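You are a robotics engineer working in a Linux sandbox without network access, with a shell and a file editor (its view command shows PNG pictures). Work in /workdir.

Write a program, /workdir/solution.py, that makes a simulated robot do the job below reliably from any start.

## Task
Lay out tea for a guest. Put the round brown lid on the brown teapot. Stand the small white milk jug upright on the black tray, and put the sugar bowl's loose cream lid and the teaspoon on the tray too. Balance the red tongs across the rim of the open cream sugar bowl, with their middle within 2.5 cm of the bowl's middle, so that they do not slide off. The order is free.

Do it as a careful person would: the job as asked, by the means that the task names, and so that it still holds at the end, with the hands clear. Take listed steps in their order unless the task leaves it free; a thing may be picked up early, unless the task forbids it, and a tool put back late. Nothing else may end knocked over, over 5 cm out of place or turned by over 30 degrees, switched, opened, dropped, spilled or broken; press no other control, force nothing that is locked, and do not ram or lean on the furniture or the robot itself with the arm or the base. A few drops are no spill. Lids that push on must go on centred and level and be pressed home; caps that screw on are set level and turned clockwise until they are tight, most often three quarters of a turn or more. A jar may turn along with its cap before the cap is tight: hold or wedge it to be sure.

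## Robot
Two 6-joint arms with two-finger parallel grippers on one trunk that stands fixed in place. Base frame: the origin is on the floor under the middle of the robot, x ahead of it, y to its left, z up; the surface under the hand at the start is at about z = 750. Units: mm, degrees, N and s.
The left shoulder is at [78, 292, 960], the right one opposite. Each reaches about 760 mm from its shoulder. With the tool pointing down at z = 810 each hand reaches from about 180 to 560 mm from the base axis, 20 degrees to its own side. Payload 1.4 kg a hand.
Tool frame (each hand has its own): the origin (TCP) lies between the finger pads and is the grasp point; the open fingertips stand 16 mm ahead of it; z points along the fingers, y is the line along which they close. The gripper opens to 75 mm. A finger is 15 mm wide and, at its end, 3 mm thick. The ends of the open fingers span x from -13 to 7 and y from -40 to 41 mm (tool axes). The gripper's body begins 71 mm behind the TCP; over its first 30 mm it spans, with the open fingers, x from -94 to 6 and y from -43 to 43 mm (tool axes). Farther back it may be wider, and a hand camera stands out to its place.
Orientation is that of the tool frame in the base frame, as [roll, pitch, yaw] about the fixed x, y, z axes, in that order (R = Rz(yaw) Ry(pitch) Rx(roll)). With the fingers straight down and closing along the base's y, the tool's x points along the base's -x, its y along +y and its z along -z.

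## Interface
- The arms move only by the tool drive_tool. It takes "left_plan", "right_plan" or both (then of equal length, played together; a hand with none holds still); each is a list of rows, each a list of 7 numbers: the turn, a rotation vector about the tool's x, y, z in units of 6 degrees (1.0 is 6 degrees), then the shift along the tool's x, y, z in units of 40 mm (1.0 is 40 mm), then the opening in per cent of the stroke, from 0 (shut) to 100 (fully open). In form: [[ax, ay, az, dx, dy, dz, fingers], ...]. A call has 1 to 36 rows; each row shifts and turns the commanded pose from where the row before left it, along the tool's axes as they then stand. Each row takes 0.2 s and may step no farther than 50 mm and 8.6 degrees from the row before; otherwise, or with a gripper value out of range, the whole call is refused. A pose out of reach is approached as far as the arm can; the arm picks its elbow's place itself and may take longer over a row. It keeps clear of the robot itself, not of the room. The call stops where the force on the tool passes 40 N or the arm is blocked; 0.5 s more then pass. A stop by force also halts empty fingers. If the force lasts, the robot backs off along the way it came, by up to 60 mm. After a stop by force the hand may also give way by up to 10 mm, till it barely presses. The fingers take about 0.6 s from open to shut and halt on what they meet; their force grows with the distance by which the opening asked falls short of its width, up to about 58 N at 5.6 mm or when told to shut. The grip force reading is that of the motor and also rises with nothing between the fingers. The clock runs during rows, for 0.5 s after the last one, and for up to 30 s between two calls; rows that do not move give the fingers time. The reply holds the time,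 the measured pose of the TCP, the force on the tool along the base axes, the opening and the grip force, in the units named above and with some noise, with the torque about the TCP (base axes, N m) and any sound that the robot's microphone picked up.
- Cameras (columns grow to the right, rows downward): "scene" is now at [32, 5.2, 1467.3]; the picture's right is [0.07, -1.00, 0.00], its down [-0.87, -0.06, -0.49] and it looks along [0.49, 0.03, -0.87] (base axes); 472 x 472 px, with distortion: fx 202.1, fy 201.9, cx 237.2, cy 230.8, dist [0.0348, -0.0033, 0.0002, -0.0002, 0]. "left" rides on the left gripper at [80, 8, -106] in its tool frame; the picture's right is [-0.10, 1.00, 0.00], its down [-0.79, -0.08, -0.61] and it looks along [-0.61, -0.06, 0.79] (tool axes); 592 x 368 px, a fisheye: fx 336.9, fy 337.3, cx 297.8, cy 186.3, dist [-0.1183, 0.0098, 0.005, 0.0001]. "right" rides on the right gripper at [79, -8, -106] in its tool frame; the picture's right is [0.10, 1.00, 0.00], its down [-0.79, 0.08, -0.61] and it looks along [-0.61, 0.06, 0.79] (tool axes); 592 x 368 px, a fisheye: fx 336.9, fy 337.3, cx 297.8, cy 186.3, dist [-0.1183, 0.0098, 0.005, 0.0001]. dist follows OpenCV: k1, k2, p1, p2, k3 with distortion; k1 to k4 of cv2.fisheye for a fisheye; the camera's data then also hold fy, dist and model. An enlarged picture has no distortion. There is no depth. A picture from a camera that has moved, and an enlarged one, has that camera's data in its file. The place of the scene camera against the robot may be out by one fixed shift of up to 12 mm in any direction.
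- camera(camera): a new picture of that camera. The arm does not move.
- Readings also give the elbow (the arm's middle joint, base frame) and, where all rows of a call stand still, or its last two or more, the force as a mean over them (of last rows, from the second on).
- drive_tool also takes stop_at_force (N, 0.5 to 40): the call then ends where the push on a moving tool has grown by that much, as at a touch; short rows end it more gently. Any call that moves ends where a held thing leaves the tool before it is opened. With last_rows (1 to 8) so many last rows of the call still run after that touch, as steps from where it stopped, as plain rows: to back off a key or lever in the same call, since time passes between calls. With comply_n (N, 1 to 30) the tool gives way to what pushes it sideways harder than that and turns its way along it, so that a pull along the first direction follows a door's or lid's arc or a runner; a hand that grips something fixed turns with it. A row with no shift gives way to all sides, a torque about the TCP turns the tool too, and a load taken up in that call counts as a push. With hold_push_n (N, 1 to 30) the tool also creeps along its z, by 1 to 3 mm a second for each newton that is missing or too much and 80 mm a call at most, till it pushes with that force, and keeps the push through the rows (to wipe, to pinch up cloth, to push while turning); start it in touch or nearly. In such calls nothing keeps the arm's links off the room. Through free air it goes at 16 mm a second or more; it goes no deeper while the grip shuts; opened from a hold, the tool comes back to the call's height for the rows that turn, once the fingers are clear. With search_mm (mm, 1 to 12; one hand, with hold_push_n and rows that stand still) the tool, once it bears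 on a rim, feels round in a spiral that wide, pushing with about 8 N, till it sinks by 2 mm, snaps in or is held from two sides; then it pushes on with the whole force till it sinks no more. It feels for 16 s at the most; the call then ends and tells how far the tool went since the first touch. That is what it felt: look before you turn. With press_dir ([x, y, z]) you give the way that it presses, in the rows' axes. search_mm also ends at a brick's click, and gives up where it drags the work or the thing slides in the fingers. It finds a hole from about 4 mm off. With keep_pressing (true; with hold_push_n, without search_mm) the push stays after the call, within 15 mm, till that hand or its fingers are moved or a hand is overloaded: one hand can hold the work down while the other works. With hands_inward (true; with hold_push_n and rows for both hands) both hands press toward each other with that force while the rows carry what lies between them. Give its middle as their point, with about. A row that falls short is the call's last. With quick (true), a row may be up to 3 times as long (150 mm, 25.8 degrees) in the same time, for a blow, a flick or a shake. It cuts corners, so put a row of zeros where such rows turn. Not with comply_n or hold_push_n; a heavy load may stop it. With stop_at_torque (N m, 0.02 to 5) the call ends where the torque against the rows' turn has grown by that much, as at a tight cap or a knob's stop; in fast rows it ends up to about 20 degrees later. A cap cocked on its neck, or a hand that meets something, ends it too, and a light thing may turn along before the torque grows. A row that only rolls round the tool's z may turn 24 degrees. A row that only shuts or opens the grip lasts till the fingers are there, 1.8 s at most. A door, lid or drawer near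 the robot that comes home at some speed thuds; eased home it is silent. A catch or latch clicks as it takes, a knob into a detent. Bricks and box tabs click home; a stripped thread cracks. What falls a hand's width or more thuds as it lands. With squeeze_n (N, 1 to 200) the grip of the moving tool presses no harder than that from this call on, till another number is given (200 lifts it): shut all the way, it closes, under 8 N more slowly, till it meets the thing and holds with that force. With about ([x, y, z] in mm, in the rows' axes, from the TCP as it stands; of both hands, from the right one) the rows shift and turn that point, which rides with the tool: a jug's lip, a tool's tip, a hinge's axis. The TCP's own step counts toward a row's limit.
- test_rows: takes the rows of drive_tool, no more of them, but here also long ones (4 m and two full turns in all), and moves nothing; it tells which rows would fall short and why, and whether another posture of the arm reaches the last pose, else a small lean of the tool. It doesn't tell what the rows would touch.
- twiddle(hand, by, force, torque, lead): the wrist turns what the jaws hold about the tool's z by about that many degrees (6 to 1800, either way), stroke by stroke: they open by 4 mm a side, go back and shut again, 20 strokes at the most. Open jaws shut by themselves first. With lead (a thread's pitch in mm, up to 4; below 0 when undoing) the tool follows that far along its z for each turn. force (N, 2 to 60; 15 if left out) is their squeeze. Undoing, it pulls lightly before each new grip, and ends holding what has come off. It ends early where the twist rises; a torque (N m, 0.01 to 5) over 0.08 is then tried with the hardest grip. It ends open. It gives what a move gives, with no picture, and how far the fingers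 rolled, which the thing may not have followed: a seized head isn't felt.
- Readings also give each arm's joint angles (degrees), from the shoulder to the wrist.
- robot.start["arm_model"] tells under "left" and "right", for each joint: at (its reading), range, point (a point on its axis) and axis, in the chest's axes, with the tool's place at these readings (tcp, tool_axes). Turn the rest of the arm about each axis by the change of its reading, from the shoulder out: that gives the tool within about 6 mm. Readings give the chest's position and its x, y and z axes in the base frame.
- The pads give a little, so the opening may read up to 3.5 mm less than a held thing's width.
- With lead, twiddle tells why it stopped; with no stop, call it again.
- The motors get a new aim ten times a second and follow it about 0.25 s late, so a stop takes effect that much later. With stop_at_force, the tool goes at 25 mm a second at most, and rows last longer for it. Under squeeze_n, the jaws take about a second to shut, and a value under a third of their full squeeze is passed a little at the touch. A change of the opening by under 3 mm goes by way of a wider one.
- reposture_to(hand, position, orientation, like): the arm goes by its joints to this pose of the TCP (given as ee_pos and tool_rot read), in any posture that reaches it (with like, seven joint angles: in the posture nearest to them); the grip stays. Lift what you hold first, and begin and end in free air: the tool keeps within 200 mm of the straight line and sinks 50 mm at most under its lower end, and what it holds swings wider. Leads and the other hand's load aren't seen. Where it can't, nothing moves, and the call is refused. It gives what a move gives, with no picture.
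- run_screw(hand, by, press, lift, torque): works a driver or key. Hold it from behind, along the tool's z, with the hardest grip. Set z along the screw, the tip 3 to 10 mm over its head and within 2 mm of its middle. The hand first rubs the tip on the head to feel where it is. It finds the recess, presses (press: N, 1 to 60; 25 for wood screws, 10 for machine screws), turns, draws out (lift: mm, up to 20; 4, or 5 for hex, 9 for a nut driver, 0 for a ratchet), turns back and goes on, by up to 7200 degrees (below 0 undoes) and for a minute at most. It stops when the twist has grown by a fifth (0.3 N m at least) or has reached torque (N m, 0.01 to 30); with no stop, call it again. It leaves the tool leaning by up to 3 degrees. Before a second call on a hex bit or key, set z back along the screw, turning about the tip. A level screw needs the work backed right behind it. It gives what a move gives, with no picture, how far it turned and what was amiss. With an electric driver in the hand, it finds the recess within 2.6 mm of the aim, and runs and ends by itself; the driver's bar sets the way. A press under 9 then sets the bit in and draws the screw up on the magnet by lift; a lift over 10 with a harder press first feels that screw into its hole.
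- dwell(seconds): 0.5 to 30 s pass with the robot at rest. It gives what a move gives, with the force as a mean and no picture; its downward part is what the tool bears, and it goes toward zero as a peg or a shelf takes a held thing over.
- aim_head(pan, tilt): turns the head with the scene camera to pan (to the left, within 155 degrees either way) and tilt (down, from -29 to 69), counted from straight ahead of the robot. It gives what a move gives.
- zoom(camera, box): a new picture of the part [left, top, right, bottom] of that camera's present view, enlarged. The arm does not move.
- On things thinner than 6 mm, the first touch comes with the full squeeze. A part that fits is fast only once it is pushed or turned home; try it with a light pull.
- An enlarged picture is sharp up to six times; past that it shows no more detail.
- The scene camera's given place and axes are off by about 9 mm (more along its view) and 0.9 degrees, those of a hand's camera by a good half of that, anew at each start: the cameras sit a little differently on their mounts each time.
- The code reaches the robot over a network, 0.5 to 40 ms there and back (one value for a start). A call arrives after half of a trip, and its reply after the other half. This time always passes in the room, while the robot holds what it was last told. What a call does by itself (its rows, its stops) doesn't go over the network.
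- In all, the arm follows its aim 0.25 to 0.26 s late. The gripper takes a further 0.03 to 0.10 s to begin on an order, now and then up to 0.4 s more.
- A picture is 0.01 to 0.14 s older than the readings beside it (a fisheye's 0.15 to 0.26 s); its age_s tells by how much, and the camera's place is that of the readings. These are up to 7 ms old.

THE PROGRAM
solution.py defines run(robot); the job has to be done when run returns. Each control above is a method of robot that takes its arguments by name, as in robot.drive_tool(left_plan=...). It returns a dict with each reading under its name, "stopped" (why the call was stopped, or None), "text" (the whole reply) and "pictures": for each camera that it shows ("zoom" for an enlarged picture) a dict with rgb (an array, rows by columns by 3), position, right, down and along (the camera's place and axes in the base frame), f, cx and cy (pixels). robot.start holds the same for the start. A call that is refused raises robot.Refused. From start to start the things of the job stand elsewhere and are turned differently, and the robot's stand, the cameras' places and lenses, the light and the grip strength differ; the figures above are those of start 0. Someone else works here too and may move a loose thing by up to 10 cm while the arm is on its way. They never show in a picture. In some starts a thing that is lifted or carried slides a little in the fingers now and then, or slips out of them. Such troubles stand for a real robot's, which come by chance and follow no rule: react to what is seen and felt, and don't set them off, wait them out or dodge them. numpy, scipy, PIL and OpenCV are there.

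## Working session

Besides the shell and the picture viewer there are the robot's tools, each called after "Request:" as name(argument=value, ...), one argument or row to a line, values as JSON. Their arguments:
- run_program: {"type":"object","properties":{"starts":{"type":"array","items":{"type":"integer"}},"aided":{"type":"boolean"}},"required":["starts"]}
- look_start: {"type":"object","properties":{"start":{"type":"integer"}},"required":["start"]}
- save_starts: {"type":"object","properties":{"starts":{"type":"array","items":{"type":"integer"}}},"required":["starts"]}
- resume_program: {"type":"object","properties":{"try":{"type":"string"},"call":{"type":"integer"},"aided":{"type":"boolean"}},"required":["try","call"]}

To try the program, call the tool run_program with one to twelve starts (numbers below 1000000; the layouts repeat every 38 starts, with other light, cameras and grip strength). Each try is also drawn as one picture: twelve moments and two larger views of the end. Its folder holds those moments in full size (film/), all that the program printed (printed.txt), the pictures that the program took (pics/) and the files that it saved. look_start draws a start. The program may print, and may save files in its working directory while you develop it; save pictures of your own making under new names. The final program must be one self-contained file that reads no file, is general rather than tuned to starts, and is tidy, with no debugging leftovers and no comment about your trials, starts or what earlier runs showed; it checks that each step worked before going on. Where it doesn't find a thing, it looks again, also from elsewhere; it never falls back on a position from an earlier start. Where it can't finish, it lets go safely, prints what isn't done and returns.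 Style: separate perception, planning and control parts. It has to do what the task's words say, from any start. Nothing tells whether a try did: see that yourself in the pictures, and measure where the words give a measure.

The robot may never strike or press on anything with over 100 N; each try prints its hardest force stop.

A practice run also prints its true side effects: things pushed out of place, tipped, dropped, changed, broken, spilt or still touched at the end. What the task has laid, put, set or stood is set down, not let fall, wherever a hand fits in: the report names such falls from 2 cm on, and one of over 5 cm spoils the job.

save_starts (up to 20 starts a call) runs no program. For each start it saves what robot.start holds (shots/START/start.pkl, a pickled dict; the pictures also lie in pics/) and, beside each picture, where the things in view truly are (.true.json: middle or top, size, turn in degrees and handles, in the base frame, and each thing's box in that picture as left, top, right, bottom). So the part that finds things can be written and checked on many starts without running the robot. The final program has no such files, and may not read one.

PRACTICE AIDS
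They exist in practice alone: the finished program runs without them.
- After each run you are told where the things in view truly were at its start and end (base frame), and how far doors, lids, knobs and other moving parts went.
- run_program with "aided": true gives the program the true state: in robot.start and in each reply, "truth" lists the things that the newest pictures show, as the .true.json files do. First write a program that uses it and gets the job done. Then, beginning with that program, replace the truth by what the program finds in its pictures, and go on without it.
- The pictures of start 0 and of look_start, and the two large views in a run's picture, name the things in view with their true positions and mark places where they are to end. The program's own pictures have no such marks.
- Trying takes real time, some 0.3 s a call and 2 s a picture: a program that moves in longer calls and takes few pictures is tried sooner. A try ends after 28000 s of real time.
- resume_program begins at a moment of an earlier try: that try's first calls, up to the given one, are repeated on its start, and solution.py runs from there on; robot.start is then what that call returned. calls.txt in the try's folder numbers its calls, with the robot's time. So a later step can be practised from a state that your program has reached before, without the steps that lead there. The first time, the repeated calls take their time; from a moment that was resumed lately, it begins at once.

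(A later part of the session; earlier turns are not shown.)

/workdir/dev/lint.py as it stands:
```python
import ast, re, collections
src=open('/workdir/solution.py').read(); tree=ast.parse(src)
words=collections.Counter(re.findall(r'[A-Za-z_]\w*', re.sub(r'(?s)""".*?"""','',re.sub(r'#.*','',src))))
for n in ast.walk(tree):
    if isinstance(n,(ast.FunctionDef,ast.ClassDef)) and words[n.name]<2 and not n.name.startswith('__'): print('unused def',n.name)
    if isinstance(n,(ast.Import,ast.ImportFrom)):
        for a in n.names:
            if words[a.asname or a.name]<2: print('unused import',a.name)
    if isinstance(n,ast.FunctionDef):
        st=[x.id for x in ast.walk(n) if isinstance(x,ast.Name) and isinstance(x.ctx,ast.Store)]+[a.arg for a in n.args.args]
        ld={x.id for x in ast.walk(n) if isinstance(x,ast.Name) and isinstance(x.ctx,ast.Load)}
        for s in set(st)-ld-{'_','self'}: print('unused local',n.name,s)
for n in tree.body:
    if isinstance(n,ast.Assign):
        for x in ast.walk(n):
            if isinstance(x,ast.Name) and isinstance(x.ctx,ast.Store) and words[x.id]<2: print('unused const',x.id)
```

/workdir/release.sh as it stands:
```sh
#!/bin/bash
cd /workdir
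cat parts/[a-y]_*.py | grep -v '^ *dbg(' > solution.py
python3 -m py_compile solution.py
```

Request:
run_program(
  starts=[1036,1033,1049,1047],
)

```text
start 1036: the program ran to its end; ended at 237 s after 236 calls; force stops 0; side effects: none; picture: runs/061_start1036/film.png
truly, at the start (base frame, mm): teapot lid middle [576.0, 179.0, 770.0], turned 115.0 degrees; teapot middle [577.0, 350.0, 797.0], turned 0.0 degrees; milk jug middle [538.0, -68.0, 800.0], turned 94.0 degrees; tea tray top [332.0, -256.0, 755.0], turned 97.0 degrees; sugar bowl lid middle [535.0, 68.0, 768.0], turned -79.0 degrees; teaspoon middle [404.0, 21.0, 757.0], turned 93.0 degrees; tongs middle [379.0, 464.0, 765.0], turned -90.0 degrees; sugar bowl middle [312.0, 206.0, 782.0], turned 9.0 degrees; leather tray middle [332.0, -256.0, 761.0], turned 97.0 degrees; top desk drawer middle [409.0, 80.0, 613.0], slid to 0.0 (shut 0.0, open 360.0); stoneware cup middle [719.0, 187.0, 785.0], turned 111.0 degrees; stoneware cup middle [719.0, 275.0, 785.0], turned 44.0 degrees
truly, at the end (base frame, mm): teapot lid middle [576.0, 179.0, 770.0], turned 115.0 degrees; teapot middle [655.0, 405.0, 797.0], turned -5.0 degrees; milk jug middle [538.0, -68.0, 800.0], turned 94.0 degrees; tea tray top [332.0, -256.0, 755.0], turned 97.0 degrees; sugar bowl lid middle [349.0, -160.0, 773.0], turned -120.0 degrees; teaspoon middle [329.0, -253.0, 762.0], turned -167.0 degrees; tongs middle [379.0, 464.0, 765.0], turned -90.0 degrees; sugar bowl middle [312.0, 206.0, 782.0], turned 9.0 degrees; leather tray middle [332.0, -256.0, 761.0], turned 97.0 degrees; tea bag middle [497.0, -510.0, 760.0]; tea bag middle [560.0, -508.0, 760.0]; bamboo dish middle [560.0, -508.0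, 757.0], turned -89.0 degrees; mobile phone middle [563.0, 579.0, 755.0], turned -84.0 degrees
truly, parts that move: top desk drawer slides from 0 (shut) to 360 (open) mm: 0 at the start, 0 to 0 on the way, 0 at the end; kettle lid turns from 0 (shut) to 80 (open) degrees: 0 at the start, 0 to 0 on the way, 0 at the end; kettle lid button slides from 0 (shut) to 3 (open) mm: -0 at the start, -0 to -0 on the way, -0 at the end; kettle switch turns from 0 (shut) to 14 (open) degrees: 0 at the start, 0 to 0 on the way, 0 at the end; desk light switch rocker turns from -7 (shut) to 7 (open) degrees: 7 at the start, 7 to 7 on the way, 7 at the end; middle desk drawer slides from 0 (shut) to 360 (open) mm: 0 at the start, 0 to 0 on the way, 0 at the end
teaspoon gap 18 cost 20.4
Not done: teapot lid; milk jug; tongs.

start 1033: the program ran to its end; ended at 288 s after 292 calls; force stops 0; side effects: none; picture: runs/061_start1033/film.png
truly, at the start (base frame, mm): teapot lid middle [502.0, 160.0, 770.0], turned -60.0 degrees; teapot middle [590.0, 328.0, 797.0], turned -176.0 degrees; milk jug middle [586.0, -112.0, 800.0], turned 93.0 degrees; tea tray top [350.0, -253.0, 755.0], turned -82.0 degrees; sugar bowl lid middle [623.0, 120.0, 768.0], turned 124.0 degrees; teaspoon middle [314.0, -35.0, 757.0], turned -2.0 degrees; tongs middle [343.0, 251.0, 765.0], turned -90.0 degrees; sugar bowl middle [292.0, 64.0, 782.0], turned 113.0 degrees; leather tray middle [350.0, -253.0, 761.0], turned -82.0 degrees; top desk drawer middle [459.0, 30.0, 613.0], slid to 0.0 (shut 0.0, open 360.0)
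truly, at the end (base frame, mm): teapot lid middle [502.0, 160.0, 770.0], turned -60.0 degrees; teapot middle [590.0, 328.0, 797.0], turned -176.0 degrees; milk jug middle [586.0, -112.0, 800.0], turned 93.0 degrees; tea tray top [350.0, -254.0, 755.0], turned -82.0 degrees; sugar bowl lid middle [317.0, -190.0, 773.0], turned 84.0 degrees; teaspoon middle [358.0, -271.0, 762.0], turned 6.0 degrees; tongs middle [343.0, 251.0, 765.0], turned -90.0 degrees; sugar bowl middle [292.0, 64.0, 782.0], turned 113.0 degrees; leather tray middle [350.0, -254.0, 761.0], turned -82.0 degrees; tea bag middle [547.0, -560.0, 760.0]
truly, parts that move: top desk drawer slides from 0 (shut) to 360 (open) mm: 0 at the start, 0 to 0 on the way, 0 at the end; kettle lid button slides from 0 (shut) to 3 (open) mm: -0 at the start, -0 to -0 on the way, -0 at the end; kettle lid turns from 0 (shut) to 80 (open) degrees: 0 at the start, 0 to 0 on the way, 0 at the end; kettle switch turns from 0 (shut) to 14 (open) degrees: 0 at the start, 0 to 0 on the way, 0 at the end; desk light switch rocker turns from -7 (shut) to 7 (open) degrees: 7 at the start, 7 to 7 on the way, 7 at the end; middle desk drawer slides from 0 (shut) to 360 (open) mm: 0 at the start, 0 to 0 on the way, 0 at the end
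sugar bowl lid gap 50 cost 29.3
teaspoon gap 12 cost 25.6
Not done: teapot lid; milk jug; tongs.

start 1049: the program ran to its end; ended at 332 s after 330 calls; force stops 0; side effects: none; picture: runs/061_start1049/film.png
truly, at the start (base frame, mm): teapot lid middle [622.0, 204.0, 770.0], turned -22.0 degrees; teapot middle [618.0, 395.0, 797.0], turned -99.0 degrees; milk jug middle [558.0, -60.0, 800.0], turned 0.0 degrees; tea tray top [410.0, -270.0, 755.0], turned -90.0 degrees; sugar bowl lid middle [555.0, 46.0, 768.0], turned -10.0 degrees; teaspoon middle [296.0, 54.0, 757.0], turned 114.0 degrees; tongs middle [450.0, 293.0, 765.0], turned -90.0 degrees; sugar bowl middle [295.0, 300.0, 782.0], turned 36.0 degrees; leather tray middle [410.0, -270.0, 761.0], turned -90.0 degrees; top desk drawer middle [459.0, 80.0, 613.0], slid to 0.0 (shut 0.0, open 360.0)
truly, at the end (base frame, mm): teapot lid middle [622.0, 204.0, 770.0], turned -22.0 degrees; teapot middle [618.0, 395.0, 797.0], turned -99.0 degrees; milk jug middle [558.0, -60.0, 800.0], turned 0.0 degrees; tea tray top [410.0, -271.0, 755.0], turned -90.0 degrees; sugar bowl lid middle [377.0, -209.0, 773.0], turned -54.0 degrees; teaspoon middle [430.0, -288.0, 762.0], turned 24.0 degrees; tongs middle [450.0, 293.0, 765.0], turned -90.0 degrees; sugar bowl middle [295.0, 300.0, 782.0], turned 36.0 degrees; leather tray middle [410.0, -271.0, 761.0], turned -90.0 degrees; tea bag middle [547.0, -510.0, 760.0]
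truly, parts that move: top desk drawer slides from 0 (shut) to 360 (open) mm: 0 at the start, 0 to 0 on the way, 0 at the end; kettle lid turns from 0 (shut) to 80 (open) degrees: 0 at the start, 0 to 0 on the way, 0 at the end; kettle switch turns from 0 (shut) to 14 (open) degrees: 0 at the start, 0 to 0 on the way, 0 at the end; desk light switch rocker turns from -7 (shut) to 7 (open) degrees: 7 at the start, 7 to 7 on the way, 7 at the end; middle desk drawer slides from 0 (shut) to 360 (open) mm: 0 at the start, 0 to 0 on the way, 0 at the end; kettle lid button slides from 0 (shut) to 3 (open) mm: -0 at the start, -0 to -0 on the way, -0 at the end
Moving the sugar bowl lid: the fingers have lost their hold.
sugar bowl lid gap 50 cost 2.4
Moving the sugar bowl lid: the fingers have lost their hold.
sugar bowl lid gap 50 cost 1.9
teaspoon gap 18 cost 17.5
Not done: teapot lid; milk jug; tongs.

start 1047: the program ran to its end; ended at 289 s after 291 calls; force stops 0; side effects: none; picture: runs/061_start1047/film.png
truly, at the start (base frame, mm): teapot lid middle [522.0, 122.0, 770.0], turned -20.0 degrees; teapot middle [641.0, 298.0, 797.0], turned 91.0 degrees; milk jug middle [558.0, -110.0, 800.0], turned 0.0 degrees; tea tray top [410.0, -320.0, 755.0], turned -90.0 degrees; sugar bowl lid middle [634.0, 5.0, 768.0], turned -54.0 degrees; teaspoon middle [392.0, -20.0, 757.0], turned 168.0 degrees; tongs middle [414.0, 349.0, 765.0], turned -90.0 degrees; sugar bowl middle [381.0, 79.0, 782.0], turned -161.0 degrees; leather tray middle [410.0, -320.0, 761.0], turned -90.0 degrees; top desk drawer middle [459.0, 30.0, 613.0], slid to 0.0 (shut 0.0, open 360.0)
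truly, at the end (base frame, mm): teapot lid middle [522.0, 122.0, 770.0], turned -20.0 degrees; teapot middle [641.0, 298.0, 797.0], turned 91.0 degrees; milk jug middle [558.0, -110.0, 800.0], turned 0.0 degrees; tea tray top [410.0, -321.0, 755.0], turned -90.0 degrees; sugar bowl lid middle [378.0, -255.0, 773.0], turned -168.0 degrees; teaspoon middle [408.0, -335.0, 762.0], turned 174.0 degrees; tongs middle [414.0, 349.0, 765.0], turned -90.0 degrees; sugar bowl middle [381.0, 79.0, 782.0], turned -161.0 degrees; leather tray middle [410.0, -321.0, 761.0], turned -90.0 degrees; tea bag middle [547.0, -560.0, 760.0]
truly, parts that move: top desk drawer slides from 0 (shut) to 360 (open) mm: 0 at the start, 0 to 0 on the way, 0 at the end; kettle lid turns from 0 (shut) to 80 (open) degrees: 0 at the start, 0 to 0 on the way, 0 at the end; kettle switch turns from 0 (shut) to 14 (open) degrees: 0 at the start, 0 to 0 on the way, 0 at the end; desk light switch rocker turns from -7 (shut) to 7 (open) degrees: 7 at the start, 7 to 7 on the way, 7 at the end; kettle lid button slides from 0 (shut) to 3 (open) mm: -0 at the start, -0 to -0 on the way, -0 at the end; middle desk drawer slides from 0 (shut) to 360 (open) mm: 0 at the start, 0 to 0 on the way, 0 at the end
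sugar bowl lid gap 50 cost 24.7
teaspoon gap 18 cost 20.5
Not done: teapot lid; milk jug; tongs.
```

```bash
cd /workdir; ./release.sh; python3 dev/lint.py; grep -n "dbg\|traceback" solution.py; awk 'length>120' solution.py; wc -l solution.py; cp solution.py dev/release_062.py; rm -rf parts_bak_6; cp -r parts parts_bak_6
```

```text
2219 solution.py
```

Request:
run_program(
  starts=[1050,1051,1052,1053,1054,1055,1056,1057,1058,1059,1060,1061],
)

```text
start 1050: the program ran to its end; ended at 364 s after 365 calls; force stops 0; side effects: none; picture: runs/062_start1050/film.png
truly, at the start (base frame, mm): teapot lid middle [486.0, 228.0, 770.0], turned -121.0 degrees; teapot middle [491.0, 454.0, 797.0], turned -98.0 degrees; milk jug middle [508.0, -10.0, 800.0], turned 0.0 degrees; tea tray top [360.0, -220.0, 755.0], turned -90.0 degrees; sugar bowl lid middle [521.0, 102.0, 768.0], turned 129.0 degrees; teaspoon middle [285.0, 5.0, 757.0], turned -170.0 degrees; tongs middle [370.0, 361.0, 765.0], turned -90.0 degrees; sugar bowl middle [309.0, 200.0, 782.0], turned 62.0 degrees; leather tray middle [360.0, -220.0, 761.0], turned -90.0 degrees; stoneware cup middle [718.0, 237.0, 785.0], turned 111.0 degrees; stoneware cup middle [719.0, 325.0, 785.0], turned 44.0 degrees; kettle lid middle [763.0, 127.0, 896.0], turned to 0.0 degrees (shut 0.0, open 80.0)
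truly, at the end (base frame, mm): teapot lid middle [493.0, 451.0, 854.0], turned -77.0 degrees; teapot middle [491.0, 454.0, 797.0], turned -98.0 degrees; milk jug middle [383.0, -297.0, 805.0], turned -14.0 degrees; tea tray top [360.0, -220.0, 755.0], turned -90.0 degrees; sugar bowl lid middle [323.0, -134.0, 773.0], turned 92.0 degrees; teaspoon middle [368.0, -215.0, 762.0], turned -165.0 degrees; tongs middle [311.0, 205.0, 824.0], turned -33.0 degrees; sugar bowl middle [309.0, 200.0, 782.0], turned 62.0 degrees; tea bag middle [497.0, -460.0, 760.0]; leather tray middle [360.0, -220.0, 761.0], turned -90.0 degrees; tea bag middle [560.0, -458.0, 760.0]; bamboo dish middle [560.0, -458.0, 757.0], turned -89.0 degrees; mobile phone middle [563.0, 629.0, 755.0], turned -84.0 degrees
truly, parts that move: kettle lid turns from 0 (shut) to 80 (open) degrees: 0 at the start, 0 to 0 on the way, 0 at the end; kettle switch turns from 0 (shut) to 14 (open) degrees: 0 at the start, 0 to 0 on the way, 0 at the end; desk light switch rocker turns from -7 (shut) to 7 (open) degrees: 7 at the start, 7 to 7 on the way, 7 at the end; kettle lid button slides from 0 (shut) to 3 (open) mm: -0 at the start, -0 to -0 on the way, -0 at the end; earbud case lid turns from 0 (shut) to 100 (open) degrees: -0 at the start, -0 to -0 on the way, -0 at the end; middle desk drawer slides from 0 (shut) to 360 (open) mm: 0 at the start, 0 to 0 on the way, 0 at the end
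Tea is laid out.

start 1051: the program ran to its end; ended at 362 s after 372 calls; force stops 0; side effects: none; picture: runs/062_start1051/film.png
truly, at the start (base frame, mm): teapot lid middle [575.0, 212.0, 770.0], turned -132.0 degrees; teapot middle [626.0, 425.0, 797.0], turned 177.0 degrees; milk jug middle [558.0, -60.0, 800.0], turned 0.0 degrees; tea tray top [410.0, -270.0, 755.0], turned -90.0 degrees; sugar bowl lid middle [655.0, 36.0, 768.0], turned 7.0 degrees; teaspoon middle [406.0, 70.0, 757.0], turned 42.0 degrees; tongs middle [441.0, 260.0, 765.0], turned -90.0 degrees; sugar bowl middle [329.0, 249.0, 782.0], turned -122.0 degrees; leather tray middle [410.0, -270.0, 761.0], turned -90.0 degrees; top desk drawer middle [459.0, 80.0, 613.0], slid to 0.0 (shut 0.0, open 360.0)
truly, at the end (base frame, mm): teapot lid middle [622.0, 425.0, 854.0], turned -110.0 degrees; teapot middle [626.0, 425.0, 797.0], turned 177.0 degrees; milk jug middle [424.0, -350.0, 805.0], turned -16.0 degrees; tea tray top [410.0, -270.0, 755.0], turned -90.0 degrees; sugar bowl lid middle [375.0, -190.0, 773.0], turned -28.0 degrees; teaspoon middle [408.0, -268.0, 762.0], turned 27.0 degrees; tongs middle [330.0, 253.0, 824.0], turned -33.0 degrees; sugar bowl middle [329.0, 248.0, 782.0], turned -124.0 degrees; leather tray middle [410.0, -270.0, 761.0], turned -90.0 degrees; tea bag middle [547.0, -510.0, 760.0]
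truly, parts that move: top desk drawer slides from 0 (shut) to 360 (open) mm: 0 at the start, 0 to 0 on the way, 0 at the end; kettle lid turns from 0 (shut) to 80 (open) degrees: 0 at the start, 0 to 0 on the way, 0 at the end; kettle switch turns from 0 (shut) to 14 (open) degrees: 0 at the start, 0 to 0 on the way, 0 at the end; desk light switch rocker turns from -7 (shut) to 7 (open) degrees: 7 at the start, 7 to 7 on the way, 7 at the end; kettle lid button slides from 0 (shut) to 3 (open) mm: -0 at the start, -0 to -0 on the way, -0 at the end; earbud case lid turns from 0 (shut) to 100 (open) degrees: -0 at the start, -0 to -0 on the way, -0 at the end; middle desk drawer slides from 0 (shut) to 360 (open) mm: 0 at the start, 0 to 0 on the way, 0 at the end
Tea is laid out.

start 1052: the program ran to its end; ended at 357 s after 367 calls; force stops 0; side effects: none; picture: runs/062_start1052/film.png
truly, at the start (base frame, mm): teapot lid middle [519.0, 232.0, 770.0], turned -79.0 degrees; teapot middle [689.0, 479.0, 797.0], turned -168.0 degrees; milk jug middle [630.0, -20.0, 800.0], turned -31.0 degrees; tea tray top [410.0, -220.0, 755.0], turned -90.0 degrees; sugar bowl lid middle [626.0, 115.0, 768.0], turned -132.0 degrees; teaspoon middle [398.0, 11.0, 757.0], turned 8.0 degrees; tongs middle [515.0, 422.0, 765.0], turned -90.0 degrees; sugar bowl middle [288.0, 183.0, 782.0], turned -96.0 degrees; leather tray middle [410.0, -220.0, 761.0], turned -90.0 degrees; top desk drawer middle [459.0, 130.0, 613.0], slid to 0.0 (shut 0.0, open 360.0)
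truly, at the end (base frame, mm): teapot lid middle [684.0, 478.0, 854.0], turned -56.0 degrees; teapot middle [689.0, 479.0, 797.0], turned -168.0 degrees; milk jug middle [427.0, -300.0, 805.0], turned -19.0 degrees; tea tray top [410.0, -220.0, 755.0], turned -90.0 degrees; sugar bowl lid middle [371.0, -135.0, 773.0], turned -168.0 degrees; teaspoon middle [406.0, -216.0, 762.0], turned 13.0 degrees; tongs middle [276.0, 184.0, 824.0], turned 145.0 degrees; sugar bowl middle [288.0, 183.0, 782.0], turned -96.0 degrees; leather tray middle [410.0, -220.0, 761.0], turned -90.0 degrees; tea bag middle [547.0, -460.0, 760.0]
truly, parts that move: top desk drawer slides from 0 (shut) to 360 (open) mm: 0 at the start, 0 to 0 on the way, 0 at the end; kettle lid turns from 0 (shut) to 80 (open) degrees: 0 at the start, 0 to 0 on the way, 0 at the end; kettle switch turns from 0 (shut) to 14 (open) degrees: 0 at the start, 0 to 0 on the way, 0 at the end; kettle lid button slides from 0 (shut) to 3 (open) mm: -0 at the start, -0 to -0 on the way, -0 at the end; desk light switch rocker turns from -7 (shut) to 7 (open) degrees: 7 at the start, 7 to 7 on the way, 7 at the end; earbud case lid turns from 0 (shut) to 100 (open) degrees: -0 at the start, -0 to -0 on the way, -0 at the end; middle desk drawer slides from 0 (shut) to 360 (open) mm: 0 at the start, 0 to 0 on the way, 0 at the end
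Tea is laid out.

start 1053: the program ran to its end; ended at 382 s after 393 calls; force stops 0; side effects: none; picture: runs/062_start1053/film.png
truly, at the start (base frame, mm): teapot lid middle [631.0, 217.0, 770.0], turned -135.0 degrees; teapot middle [627.0, 350.0, 797.0], turned 0.0 degrees; milk jug middle [558.0, -60.0, 800.0], turned 0.0 degrees; tea tray top [379.0, -252.0, 755.0], turned 178.0 degrees; sugar bowl lid middle [550.0, 63.0, 768.0], turned 58.0 degrees; teaspoon middle [450.0, 37.0, 757.0], turned 100.0 degrees; tongs middle [444.0, 301.0, 765.0], turned -90.0 degrees; sugar bowl middle [351.0, 109.0, 782.0], turned 22.0 degrees; leather tray middle [379.0, -252.0, 761.0], turned 178.0 degrees; top desk drawer middle [459.0, 80.0, 613.0], slid to 0.0 (shut 0.0, open 360.0); mobile phone middle [613.0, 579.0, 755.0], turned -84.0 degrees
truly, at the end (base frame, mm): teapot lid middle [632.0, 351.0, 854.0], turned -141.0 degrees; teapot middle [627.0, 350.0, 797.0], turned 0.0 degrees; milk jug middle [435.0, -201.0, 805.0], turned -15.0 degrees; tea tray top [379.0, -252.0, 755.0], turned 178.0 degrees; sugar bowl lid middle [318.0, -208.0, 773.0], turned 31.0 degrees; teaspoon middle [395.0, -271.0, 762.0], turned 8.0 degrees; tongs middle [347.0, 104.0, 824.0], turned 149.0 degrees; sugar bowl middle [351.0, 109.0, 782.0], turned 22.0 degrees; leather tray middle [379.0, -252.0, 761.0], turned 178.0 degrees; tea bag middle [547.0, -510.0, 760.0]
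truly, parts that move: top desk drawer slides from 0 (shut) to 360 (open) mm: 0 at the start, 0 to 0 on the way, 0 at the end; kettle lid turns from 0 (shut) to 80 (open) degrees: 0 at the start, 0 to 0 on the way, 0 at the end; kettle switch turns from 0 (shut) to 14 (open) degrees: 0 at the start, 0 to 0 on the way, 0 at the end; kettle lid button slides from 0 (shut) to 3 (open) mm: -0 at the start, -0 to -0 on the way, -0 at the end; desk light switch rocker turns from -7 (shut) to 7 (open) degrees: 7 at the start, 7 to 7 on the way, 7 at the end; earbud case lid turns from 0 (shut) to 100 (open) degrees: -0 at the start, -0 to -0 on the way, -0 at the end; middle desk drawer slides from 0 (shut) to 360 (open) mm: 0 at the start, 0 to 0 on the way, 0 at the end
Tea is laid out.

start 1054: the program ran to its end; ended at 437 s after 440 calls; force stops 0; side effects: none; picture: runs/062_start1054/film.png
truly, at the start (base frame, mm): teapot lid middle [601.0, 252.0, 770.0], turned 20.0 degrees; teapot middle [573.0, 442.0, 797.0], turned 94.0 degrees; milk jug middle [607.0, -27.0, 800.0], turned -90.0 degrees; tea tray top [410.0, -220.0, 755.0], turned -90.0 degrees; sugar bowl lid middle [669.0, 91.0, 768.0], turned -88.0 degrees; teaspoon middle [322.0, 89.0, 757.0], turned 93.0 degrees; tongs middle [452.0, 424.0, 765.0], turned -90.0 degrees; sugar bowl middle [416.0, 168.0, 782.0], turned 56.0 degrees; leather tray middle [410.0, -220.0, 761.0], turned -90.0 degrees; top desk drawer middle [459.0, 130.0, 613.0], slid to 0.0 (shut 0.0, open 360.0)
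truly, at the end (base frame, mm): teapot lid middle [572.0, 445.0, 854.0], turned 41.0 degrees; teapot middle [573.0, 442.0, 797.0], turned 94.0 degrees; milk jug middle [419.0, -297.0, 805.0], turned -176.0 degrees; tea tray top [410.0, -220.0, 755.0], turned -90.0 degrees; sugar bowl lid middle [376.0, -140.0, 773.0], turned -126.0 degrees; teaspoon middle [430.0, -218.0, 762.0], turned 34.0 degrees; tongs middle [412.0, 163.0, 824.0], turned 159.0 degrees; sugar bowl middle [416.0, 168.0, 782.0], turned 56.0 degrees; leather tray middle [410.0, -220.0, 761.0], turned -90.0 degrees; tea bag middle [547.0, -460.0, 760.0]
truly, parts that move: top desk drawer slides from 0 (shut) to 360 (open) mm: 0 at the start, 0 to 0 on the way, 0 at the end; kettle lid turns from 0 (shut) to 80 (open) degrees: 0 at the start, 0 to 0 on the way, 0 at the end; kettle switch turns from 0 (shut) to 14 (open) degrees: 0 at the start, 0 to 0 on the way, 0 at the end; kettle lid button slides from 0 (shut) to 3 (open) mm: -0 at the start, -0 to -0 on the way, -0 at the end; desk light switch rocker turns from -7 (shut) to 7 (open) degrees: 7 at the start, 7 to 7 on the way, 7 at the end; earbud case lid turns from 0 (shut) to 100 (open) degrees: -0 at the start, -0 to -0 on the way, -0 at the end; middle desk drawer slides from 0 (shut) to 360 (open) mm: 0 at the start, 0 to 0 on the way, 0 at the end
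Moving the milk jug: the tray is not where it was.
Tea is laid out.

start 1055: the program ran to its end; ended at 353 s after 363 calls; force stops 0; side effects: none; picture: runs/062_start1055/film.png
truly, at the start (base frame, mm): teapot lid middle [540.0, 210.0, 770.0], turned -110.0 degrees; teapot middle [533.0, 416.0, 797.0], turned 5.0 degrees; milk jug middle [577.0, -11.0, 800.0], turned -2.0 degrees; tea tray top [360.0, -270.0, 755.0], turned -90.0 degrees; sugar bowl lid middle [535.0, 94.0, 768.0], turned -163.0 degrees; teaspoon middle [346.0, 40.0, 757.0], turned 154.0 degrees; tongs middle [369.0, 482.0, 765.0], turned -90.0 degrees; sugar bowl middle [282.0, 253.0, 782.0], turned 90.0 degrees; leather tray middle [360.0, -270.0, 761.0], turned -90.0 degrees; top desk drawer middle [409.0, 80.0, 613.0], slid to 0.0 (shut 0.0, open 360.0); mobile phone middle [563.0, 579.0, 755.0], turned -84.0 degrees
truly, at the end (base frame, mm): teapot lid middle [535.0, 417.0, 854.0], turned -89.0 degrees; teapot middle [533.0, 416.0, 797.0], turned 5.0 degrees; milk jug middle [389.0, -353.0, 805.0], turned -22.0 degrees; tea tray top [360.0, -270.0, 755.0], turned -90.0 degrees; sugar bowl lid middle [322.0, -189.0, 773.0], turned 139.0 degrees; teaspoon middle [364.0, -271.0, 762.0], turned -175.0 degrees; tongs middle [273.0, 253.0, 824.0], turned 139.0 degrees; sugar bowl middle [282.0, 253.0, 782.0], turned 90.0 degrees; leather tray middle [360.0, -270.0, 761.0], turned -90.0 degrees; tea bag middle [497.0, -510.0, 760.0]; tea bag middle [560.0, -508.0, 760.0]; bamboo dish middle [560.0, -508.0, 757.0], turned -89.0 degrees; mobile phone middle [563.0, 579.0, 755.0], turned -84.0 degrees
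truly, parts that move: top desk drawer slides from 0 (shut) to 360 (open) mm: 0 at the start, 0 to 0 on the way, 0 at the end; kettle lid turns from 0 (shut) to 80 (open) degrees: 0 at the start, 0 to 0 on the way, 0 at the end; kettle switch turns from 0 (shut) to 14 (open) degrees: 0 at the start, 0 to 0 on the way, 0 at the end; desk light switch rocker turns from -7 (shut) to 7 (open) degrees: 7 at the start, 7 to 7 on the way, 7 at the end; kettle lid button slides from 0 (shut) to 3 (open) mm: -0 at the start, -0 to -0 on the way, -0 at the end; earbud case lid turns from 0 (shut) to 100 (open) degrees: -0 at the start, -0 to -0 on the way, -0 at the end; middle desk drawer slides from 0 (shut) to 360 (open) mm: 0 at the start, 0 to 0 on the way, 0 at the end
Tea is laid out.

start 1056: the program ran to its end; ended at 377 s after 382 calls; force stops 0; side effects: none; picture: runs/062_start1056/film.png
truly, at the start (base frame, mm): teapot lid middle [519.0, 156.0, 770.0], turned -78.0 degrees; teapot middle [484.0, 363.0, 797.0], turned 29.0 degrees; milk jug middle [508.0, -110.0, 800.0], turned 0.0 degrees; tea tray top [360.0, -320.0, 755.0], turned -90.0 degrees; sugar bowl lid middle [515.0, 2.0, 768.0], turned 75.0 degrees; teaspoon middle [281.0, -55.0, 757.0], turned -75.0 degrees; tongs middle [327.0, 368.0, 765.0], turned -90.0 degrees; sugar bowl middle [316.0, 150.0, 782.0], turned 84.0 degrees; leather tray middle [360.0, -320.0, 761.0], turned -90.0 degrees; mobile phone middle [563.0, 529.0, 755.0], turned -84.0 degrees; top desk drawer middle [409.0, 30.0, 613.0], slid to 0.0 (shut 0.0, open 360.0)
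truly, at the end (base frame, mm): teapot lid middle [486.0, 365.0, 854.0], turned -41.0 degrees; teapot middle [484.0, 363.0, 797.0], turned 29.0 degrees; milk jug middle [377.0, -404.0, 805.0], turned -31.0 degrees; tea tray top [360.0, -321.0, 755.0], turned -90.0 degrees; sugar bowl lid middle [330.0, -233.0, 773.0], turned 44.0 degrees; teaspoon middle [362.0, -318.0, 762.0], turned 176.0 degrees; tongs middle [320.0, 151.0, 824.0], turned -31.0 degrees; sugar bowl middle [317.0, 150.0, 782.0], turned 86.0 degrees; leather tray middle [360.0, -321.0, 761.0], turned -90.0 degrees; tea bag middle [497.0, -560.0, 760.0]; tea bag middle [560.0, -558.0, 760.0]; mobile phone middle [563.0, 529.0, 755.0], turned -84.0 degrees; bamboo dish middle [560.0, -558.0, 757.0], turned -89.0 degrees
truly, parts that move: top desk drawer slides from 0 (shut) to 360 (open) mm: 0 at the start, 0 to 0 on the way, 0 at the end; kettle lid turns from 0 (shut) to 80 (open) degrees: 0 at the start, 0 to 0 on the way, 0 at the end; kettle switch turns from 0 (shut) to 14 (open) degrees: 0 at the start, 0 to 0 on the way, 0 at the end; desk light switch rocker turns from -7 (shut) to 7 (open) degrees: 7 at the start, 7 to 7 on the way, 7 at the end; kettle lid button slides from 0 (shut) to 3 (open) mm: -0 at the start, -0 to -0 on the way, -0 at the end; earbud case lid turns from 0 (shut) to 100 (open) degrees: -0 at the start, -0 to -0 on the way, -0 at the end; middle desk drawer slides from 0 (shut) to 360 (open) mm: 0 at the start, 0 to 0 on the way, 0 at the end
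Moving the tongs: the hand camera does not find the tongs.
Tea is laid out.

start 1057: the program ran to its end; ended at 352 s after 356 calls; force stops 0; side effects: none; picture: runs/062_start1057/film.png
truly, at the start (base frame, mm): teapot lid middle [497.0, 289.0, 770.0], turned -99.0 degrees; teapot middle [636.0, 264.0, 797.0], turned -94.0 degrees; milk jug middle [493.0, -50.0, 800.0], turned 173.0 degrees; tea tray top [410.0, -270.0, 755.0], turned -90.0 degrees; sugar bowl lid middle [629.0, -73.0, 768.0], turned -32.0 degrees; teaspoon middle [471.0, 78.0, 757.0], turned 80.0 degrees; tongs middle [366.0, 420.0, 765.0], turned -90.0 degrees; sugar bowl middle [297.0, 210.0, 782.0], turned 3.0 degrees; leather tray middle [410.0, -270.0, 761.0], turned -90.0 degrees; top desk drawer middle [459.0, 80.0, 613.0], slid to 0.0 (shut 0.0, open 360.0); mobile phone middle [613.0, 579.0, 755.0], turned -84.0 degrees
truly, at the end (base frame, mm): teapot lid middle [637.0, 260.0, 854.0], turned -102.0 degrees; teapot middle [636.0, 264.0, 797.0], turned -94.0 degrees; milk jug middle [410.0, -345.0, 805.0], turned 160.0 degrees; tea tray top [410.0, -270.0, 755.0], turned -90.0 degrees; sugar bowl lid middle [449.0, -189.0, 773.0], turned -67.0 degrees; teaspoon middle [379.0, -207.0, 762.0], turned 98.0 degrees; tongs middle [291.0, 209.0, 824.0], turned 140.0 degrees; sugar bowl middle [297.0, 210.0, 782.0], turned 3.0 degrees; leather tray middle [410.0, -270.0, 761.0], turned -90.0 degrees; tea bag middle [547.0, -510.0, 760.0]
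truly, parts that move: top desk drawer slides from 0 (shut) to 360 (open) mm: 0 at the start, 0 to 0 on the way, 0 at the end; kettle lid turns from 0 (shut) to 80 (open) degrees: 0 at the start, 0 to 0 on the way, 0 at the end; kettle switch turns from 0 (shut) to 14 (open) degrees: 0 at the start, 0 to 0 on the way, 0 at the end; kettle lid button slides from 0 (shut) to 3 (open) mm: -0 at the start, -0 to -0 on the way, -0 at the end; desk light switch rocker turns from -7 (shut) to 7 (open) degrees: 7 at the start, 7 to 7 on the way, 7 at the end; middle desk drawer slides from 0 (shut) to 360 (open) mm: 0 at the start, 0 to 0 on the way, 0 at the end; earbud case lid turns from 0 (shut) to 100 (open) degrees: -0 at the start, -0 to -0 on the way, -0 at the end
Tea is laid out.

start 1058: the program ran to its end; ended at 361 s after 361 calls; force stops 0; side effects: none; picture: runs/062_start1058/film.png
truly, at the start (base frame, mm): teapot lid middle [452.0, 129.0, 770.0], turned -5.0 degrees; teapot middle [577.0, 350.0, 797.0], turned 0.0 degrees; milk jug middle [510.0, -93.0, 800.0], turned -178.0 degrees; tea tray top [297.0, -272.0, 755.0], turned 84.0 degrees; sugar bowl lid middle [495.0, 16.0, 768.0], turned -165.0 degrees; teaspoon middle [383.0, -8.0, 757.0], turned 57.0 degrees; tongs middle [349.0, 417.0, 765.0], turned -90.0 degrees; sugar bowl middle [264.0, 243.0, 782.0], turned -80.0 degrees; leather tray middle [297.0, -272.0, 761.0], turned 84.0 degrees; top desk drawer middle [409.0, 80.0, 613.0], slid to 0.0 (shut 0.0, open 360.0)
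truly, at the end (base frame, mm): teapot lid middle [580.0, 351.0, 854.0], turned 25.0 degrees; teapot middle [577.0, 350.0, 797.0], turned 0.0 degrees; milk jug middle [311.0, -383.0, 805.0], turned -165.0 degrees; tea tray top [297.0, -272.0, 755.0], turned 84.0 degrees; sugar bowl lid middle [286.0, -188.0, 773.0], turned 172.0 degrees; teaspoon middle [321.0, -279.0, 762.0], turned 49.0 degrees; tongs middle [258.0, 245.0, 824.0], turned 113.0 degrees; sugar bowl middle [264.0, 243.0, 782.0], turned -80.0 degrees; leather tray middle [297.0, -272.0, 761.0], turned 84.0 degrees; tea bag middle [497.0, -510.0, 760.0]; tea bag middle [560.0, -508.0, 760.0]; bamboo dish middle [560.0, -508.0, 757.0], turned -89.0 degrees; mobile phone middle [563.0, 579.0, 755.0], turned -84.0 degrees
truly, parts that move: top desk drawer slides from 0 (shut) to 360 (open) mm: 0 at the start, 0 to 0 on the way, 0 at the end; kettle lid turns from 0 (shut) to 80 (open) degrees: 0 at the start, 0 to 0 on the way, 0 at the end; kettle switch turns from 0 (shut) to 14 (open) degrees: 0 at the start, 0 to 0 on the way, 0 at the end; desk light switch rocker turns from -7 (shut) to 7 (open) degrees: 7 at the start, 7 to 7 on the way, 7 at the end; kettle lid button slides from 0 (shut) to 3 (open) mm: -0 at the start, -0 to -0 on the way, -0 at the end; earbud case lid turns from 0 (shut) to 100 (open) degrees: -0 at the start, -0 to -0 on the way, -0 at the end; middle desk drawer slides from 0 (shut) to 360 (open) mm: 0 at the start, 0 to 0 on the way, 0 at the end
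Tea is laid out.

start 1059: the program ran to its end; ended at 406 s after 418 calls; force stops 0; side effects: none; picture: runs/062_start1059/film.png
truly, at the start (base frame, mm): teapot lid middle [643.0, 282.0, 770.0], turned -13.0 degrees; teapot middle [710.0, 479.0, 797.0], turned -10.0 degrees; milk jug middle [608.0, -10.0, 800.0], turned 0.0 degrees; tea tray top [415.0, -266.0, 755.0], turned 93.0 degrees; sugar bowl lid middle [706.0, 108.0, 768.0], turned 139.0 degrees; teaspoon middle [447.0, -51.0, 757.0], turned 17.0 degrees; tongs middle [553.0, 276.0, 765.0], turned -90.0 degrees; sugar bowl middle [473.0, 135.0, 782.0], turned 99.0 degrees; leather tray middle [415.0, -266.0, 761.0], turned 93.0 degrees
truly, at the end (base frame, mm): teapot lid middle [714.0, 480.0, 854.0], turned 5.0 degrees; teapot middle [710.0, 479.0, 797.0], turned -10.0 degrees; milk jug middle [438.0, -343.0, 805.0], turned -17.0 degrees; tea tray top [415.0, -266.0, 755.0], turned 93.0 degrees; sugar bowl lid middle [378.0, -171.0, 773.0], turned 99.0 degrees; teaspoon middle [424.0, -239.0, 762.0], turned 9.0 degrees; tongs middle [476.0, 138.0, 824.0], turned -21.0 degrees; sugar bowl middle [472.0, 135.0, 782.0], turned 100.0 degrees; leather tray middle [415.0, -266.0, 761.0], turned 93.0 degrees; tea bag middle [597.0, -460.0, 760.0]
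truly, parts that move: top desk drawer slides from 0 (shut) to 360 (open) mm: 0 at the start, 0 to 0 on the way, 0 at the end; kettle lid turns from 0 (shut) to 80 (open) degrees: 0 at the start, 0 to 0 on the way, 0 at the end; kettle switch turns from 0 (shut) to 14 (open) degrees: 0 at the start, 0 to 0 on the way, 0 at the end; kettle lid button slides from 0 (shut) to 3 (open) mm: -0 at the start, -0 to -0 on the way, -0 at the end; earbud case lid turns from 0 (shut) to 100 (open) degrees: -0 at the start, -0 to -0 on the way, -0 at the end; middle desk drawer slides from 0 (shut) to 360 (open) mm: 0 at the start, 0 to 0 on the way, 0 at the end
Moving the teaspoon: the hand camera does not find the teaspoon.
Tea is laid out.

start 1060: the program ran to its end; ended at 410 s after 406 calls; force stops 0; side effects: none; picture: runs/062_start1060/film.png
truly, at the start (base frame, mm): teapot lid middle [566.0, 141.0, 770.0], turned -125.0 degrees; teapot middle [632.0, 341.0, 797.0], turned -83.0 degrees; milk jug middle [576.0, -42.0, 800.0], turned 22.0 degrees; tea tray top [400.0, -335.0, 755.0], turned 85.0 degrees; sugar bowl lid middle [687.0, 109.0, 768.0], turned 120.0 degrees; teaspoon middle [385.0, -77.0, 757.0], turned 41.0 degrees; tongs middle [345.0, 250.0, 765.0], turned -90.0 degrees; sugar bowl middle [386.0, 61.0, 782.0], turned 155.0 degrees; leather tray middle [400.0, -335.0, 761.0], turned 85.0 degrees; top desk drawer middle [509.0, 30.0, 613.0], slid to 0.0 (shut 0.0, open 360.0)
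truly, at the end (base frame, mm): teapot lid middle [633.0, 338.0, 854.0], turned -104.0 degrees; teapot middle [632.0, 341.0, 797.0], turned -83.0 degrees; milk jug middle [381.0, -417.0, 805.0], turned -7.0 degrees; tea tray top [400.0, -335.0, 755.0], turned 85.0 degrees; sugar bowl lid middle [373.0, -257.0, 773.0], turned 96.0 degrees; teaspoon middle [403.0, -358.0, 762.0], turned -10.0 degrees; tongs middle [388.0, 65.0, 824.0], turned -36.0 degrees; sugar bowl middle [386.0, 61.0, 782.0], turned 155.0 degrees; leather tray middle [400.0, -335.0, 761.0], turned 85.0 degrees; tea bag middle [597.0, -560.0, 760.0]
truly, parts that move: top desk drawer slides from 0 (shut) to 360 (open) mm: 0 at the start, 0 to 0 on the way, 0 at the end; kettle lid turns from 0 (shut) to 80 (open) degrees: 0 at the start, 0 to 0 on the way, 0 at the end; desk light switch rocker turns from -7 (shut) to 7 (open) degrees: 7 at the start, 7 to 7 on the way, 7 at the end; kettle switch turns from 0 (shut) to 14 (open) degrees: 0 at the start, 0 to 0 on the way, 0 at the end; kettle lid button slides from 0 (shut) to 3 (open) mm: -0 at the start, -0 to -0 on the way, -0 at the end; earbud case lid turns from 0 (shut) to 100 (open) degrees: -0 at the start, -0 to -0 on the way, -0 at the end; middle desk drawer slides from 0 (shut) to 360 (open) mm: 0 at the start, 0 to 0 on the way, 0 at the end
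Moving the milk jug: the fingers have lost their hold.
Tea is laid out.

start 1061: the program ran to its end; ended at 351 s after 360 calls; force stops 0; side effects: none; picture: runs/062_start1061/film.png
truly, at the start (base frame, mm): teapot lid middle [488.0, 180.0, 770.0], turned 164.0 degrees; teapot middle [517.0, 401.0, 797.0], turned -82.0 degrees; milk jug middle [532.0, -9.0, 800.0], turned -109.0 degrees; tea tray top [336.0, -271.0, 755.0], turned -90.0 degrees; sugar bowl lid middle [602.0, 127.0, 768.0], turned 148.0 degrees; teaspoon middle [363.0, 15.0, 757.0], turned -133.0 degrees; tongs middle [293.0, 427.0, 765.0], turned -90.0 degrees; sugar bowl middle [248.0, 263.0, 782.0], turned -79.0 degrees; leather tray middle [336.0, -271.0, 761.0], turned -90.0 degrees; top desk drawer middle [409.0, 80.0, 613.0], slid to 0.0 (shut 0.0, open 360.0); stoneware cup middle [718.0, 187.0, 785.0], turned 111.0 degrees; stoneware cup middle [719.0, 275.0, 785.0], turned 44.0 degrees
truly, at the end (base frame, mm): teapot lid middle [517.0, 400.0, 854.0], turned -168.0 degrees; teapot middle [517.0, 401.0, 797.0], turned -82.0 degrees; milk jug middle [357.0, -352.0, 805.0], turned 179.0 degrees; tea tray top [336.0, -271.0, 755.0], turned -90.0 degrees; sugar bowl lid middle [304.0, -192.0, 773.0], turned 101.0 degrees; teaspoon middle [326.0, -275.0, 762.0], turned -175.0 degrees; tongs middle [243.0, 263.0, 824.0], turned 110.0 degrees; sugar bowl middle [248.0, 263.0, 782.0], turned -79.0 degrees; leather tray middle [336.0, -271.0, 761.0], turned -90.0 degrees; tea bag middle [497.0, -510.0, 760.0]; tea bag middle [560.0, -508.0, 760.0]; bamboo dish middle [560.0, -508.0, 757.0], turned -89.0 degrees; mobile phone middle [563.0, 579.0, 755.0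], turned -84.0 degrees
truly, parts that move: top desk drawer slides from 0 (shut) to 360 (open) mm: 0 at the start, 0 to 0 on the way, 0 at the end; kettle lid turns from 0 (shut) to 80 (open) degrees: 0 at the start, 0 to 0 on the way, 0 at the end; kettle switch turns from 0 (shut) to 14 (open) degrees: 0 at the start, 0 to 0 on the way, 0 at the end; desk light switch rocker turns from -7 (shut) to 7 (open) degrees: 7 at the start, 7 to 7 on the way, 7 at the end; kettle lid button slides from 0 (shut) to 3 (open) mm: -0 at the start, -0 to -0 on the way, -0 at the end; earbud case lid turns from 0 (shut) to 100 (open) degrees: -0 at the start, -0 to -0 on the way, -0 at the end; middle desk drawer slides from 0 (shut) to 360 (open) mm: 0 at the start, 0 to 0 on the way, 0 at the end
Tea is laid out.
```

View /workdir/runs/062_start1060/film.png

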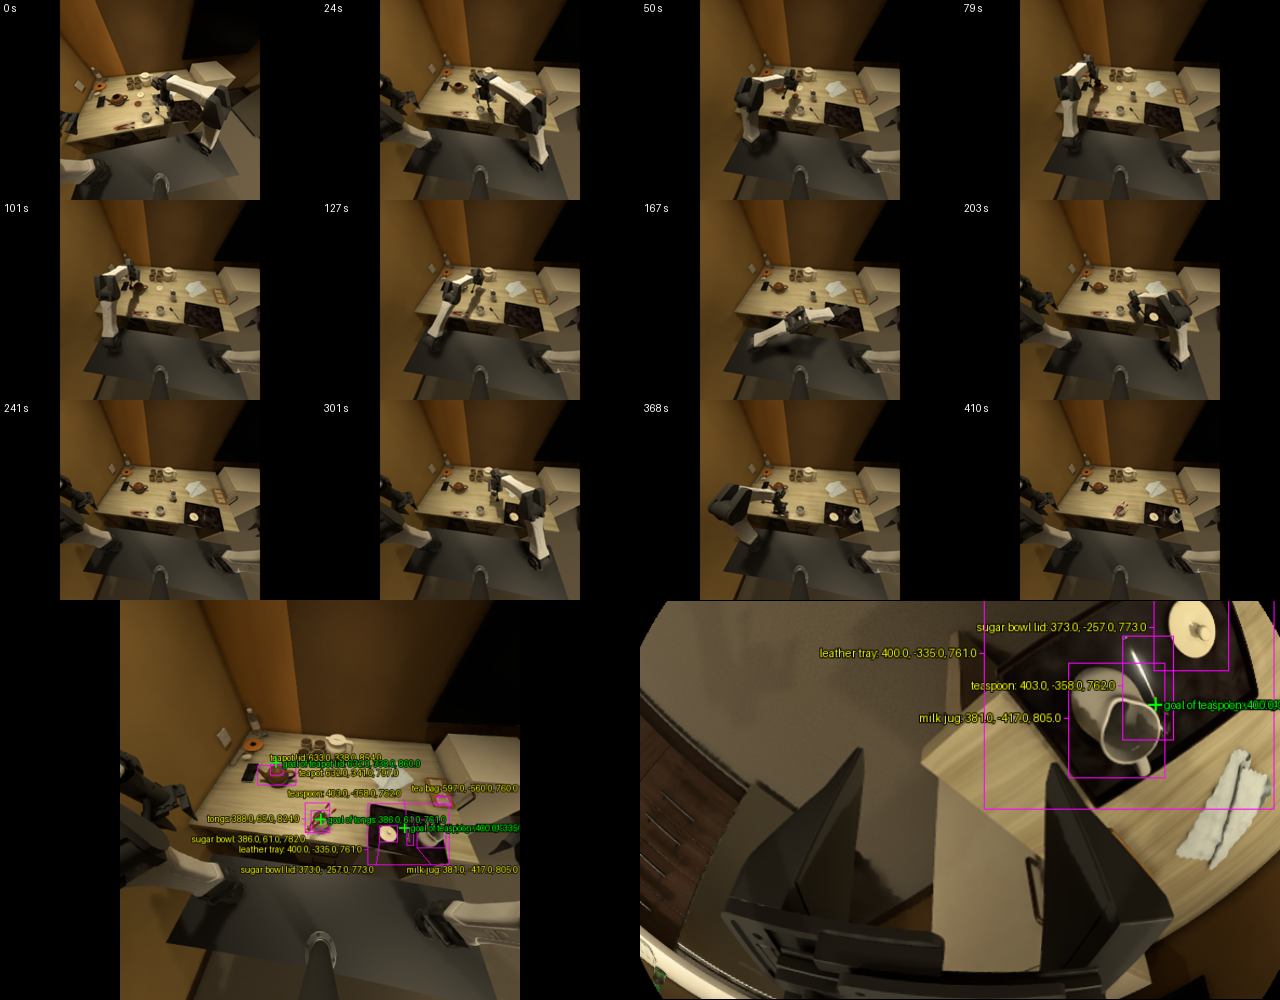

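```bash
cd /workdir; ls runs/062_start1054 runs/062_start1054/film; ls runs/062_start1054/pics | wc -l; cat runs/062_start1054/printed.txt; grep -n "camera\|zoom" runs/062_start1054/calls.txt | awk '{print}' | cut -c1-100 | grep -v zoom | head -80
```

```text
runs/062_start1054:
calls.txt
film
film.png
pics
printed.txt
solution.py

runs/062_start1054/film:
00_0s.png
01_23s.png
02_49s.png
03_77s.png
04_100s.png
05_127s.png
06_164s.png
07_205s.png
08_244s.png
09_314s.png
10_378s.png
11_437s.png
218
Moving the milk jug: the tray is not where it was.
Tea is laid out.
3:3 4.0 s camera
14:14 10.3 s camera
17:17 13.1 s camera
20:20 15.9 s camera
24:24 24.5 s camera
27:27 27.2 s camera
30:30 30.0 s camera
32:32 36.9 s camera
47:47 53.7 s camera
54:54 58.4 s camera
70:70 71.0 s camera
73:73 78.4 s camera
78:78 82.2 s camera
99:99 99.9 s camera
106:106 107.5 s camera
121:121 124.1 s camera
134:134 133.4 s camera
152:152 147.5 s camera
155:155 156.7 s camera
178:178 180.9 s camera
194:194 200.5 s camera
199:199 203.7 s camera
217:217 217.3 s camera
220:220 223.9 s camera
243:243 243.7 s camera
254:254 258.8 s camera
260:260 263.3 s camera
275:275 274.6 s camera
278:278 282.4 s camera
285:285 293.3 s camera
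305:305 313.7 s camera
316:316 327.9 s camera
323:323 332.9 s camera
344:344 348.3 s camera
347:347 356.3 s camera
371:371 378.0 s camera
387:387 395.0 s camera
392:392 398.3 s camera
399:399 404.5 s camera
407:407 409.9 s camera
410:410 417.0 s camera
432:432 437.1 s camera
```

```bash
cd /workdir; ls runs/062_start1054/pics | grep -v json | sed -n 60,115p | tr '\n' ' '; sed -n 276,300p runs/062_start1054/calls.txt | cut -c1-160
```

```text
271_scene.png 272_zoom.png 273_zoom.png 274_zoom.png 275_zoom.png 276_zoom.png 277_zoom.png 278_zoom.png 279_zoom.png 283_right.png 289_right.png 305_right.png 308_right.png 316_right.png 337_scene.png 338_zoom.png 339_zoom.png 340_zoom.png 341_zoom.png 342_zoom.png 343_zoom.png 344_zoom.png 345_zoom.png 348_right.png 356_right.png 378_right.png 381_right.png 406_scene.png 407_zoom.png 408_zoom.png 409_zoom.png 410_zoom.png 411_zoom.png 412_zoom.png 413_zoom.png 414_zoom.png 422_left.png 428_left.png 435_left.png 443_left.png 446_left.png 469_scene.png 470_zoom.png 471_zoom.png 472_zoom.png 473_zoom.png 474_zoom.png 475_zoom.png 476_zoom.png 477_zoom.png 276 281.4 s drive_tool
277 282.4 s dwell
278 282.4 s camera
279 284.6 s drive_tool
280 285.3 s drive_tool
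281 286.0 s drive_tool
282 286.7 s drive_tool
283 292.3 s drive_tool
284 293.3 s dwell
285 293.3 s camera
286 295.3 s drive_tool
287 296.0 s drive_tool
288 296.8 s drive_tool
289 297.5 s drive_tool
290 298.2 s drive_tool
291 299.0 s drive_tool
292 299.7 s drive_tool
293 300.4 s drive_tool
294 301.2 s drive_tool
295 301.9 s drive_tool
296 302.6 s drive_tool
297 304.3 s drive_tool
298 305.1 s drive_tool
299 305.9 s drive_tool
300 306.6 s drive_tool
```

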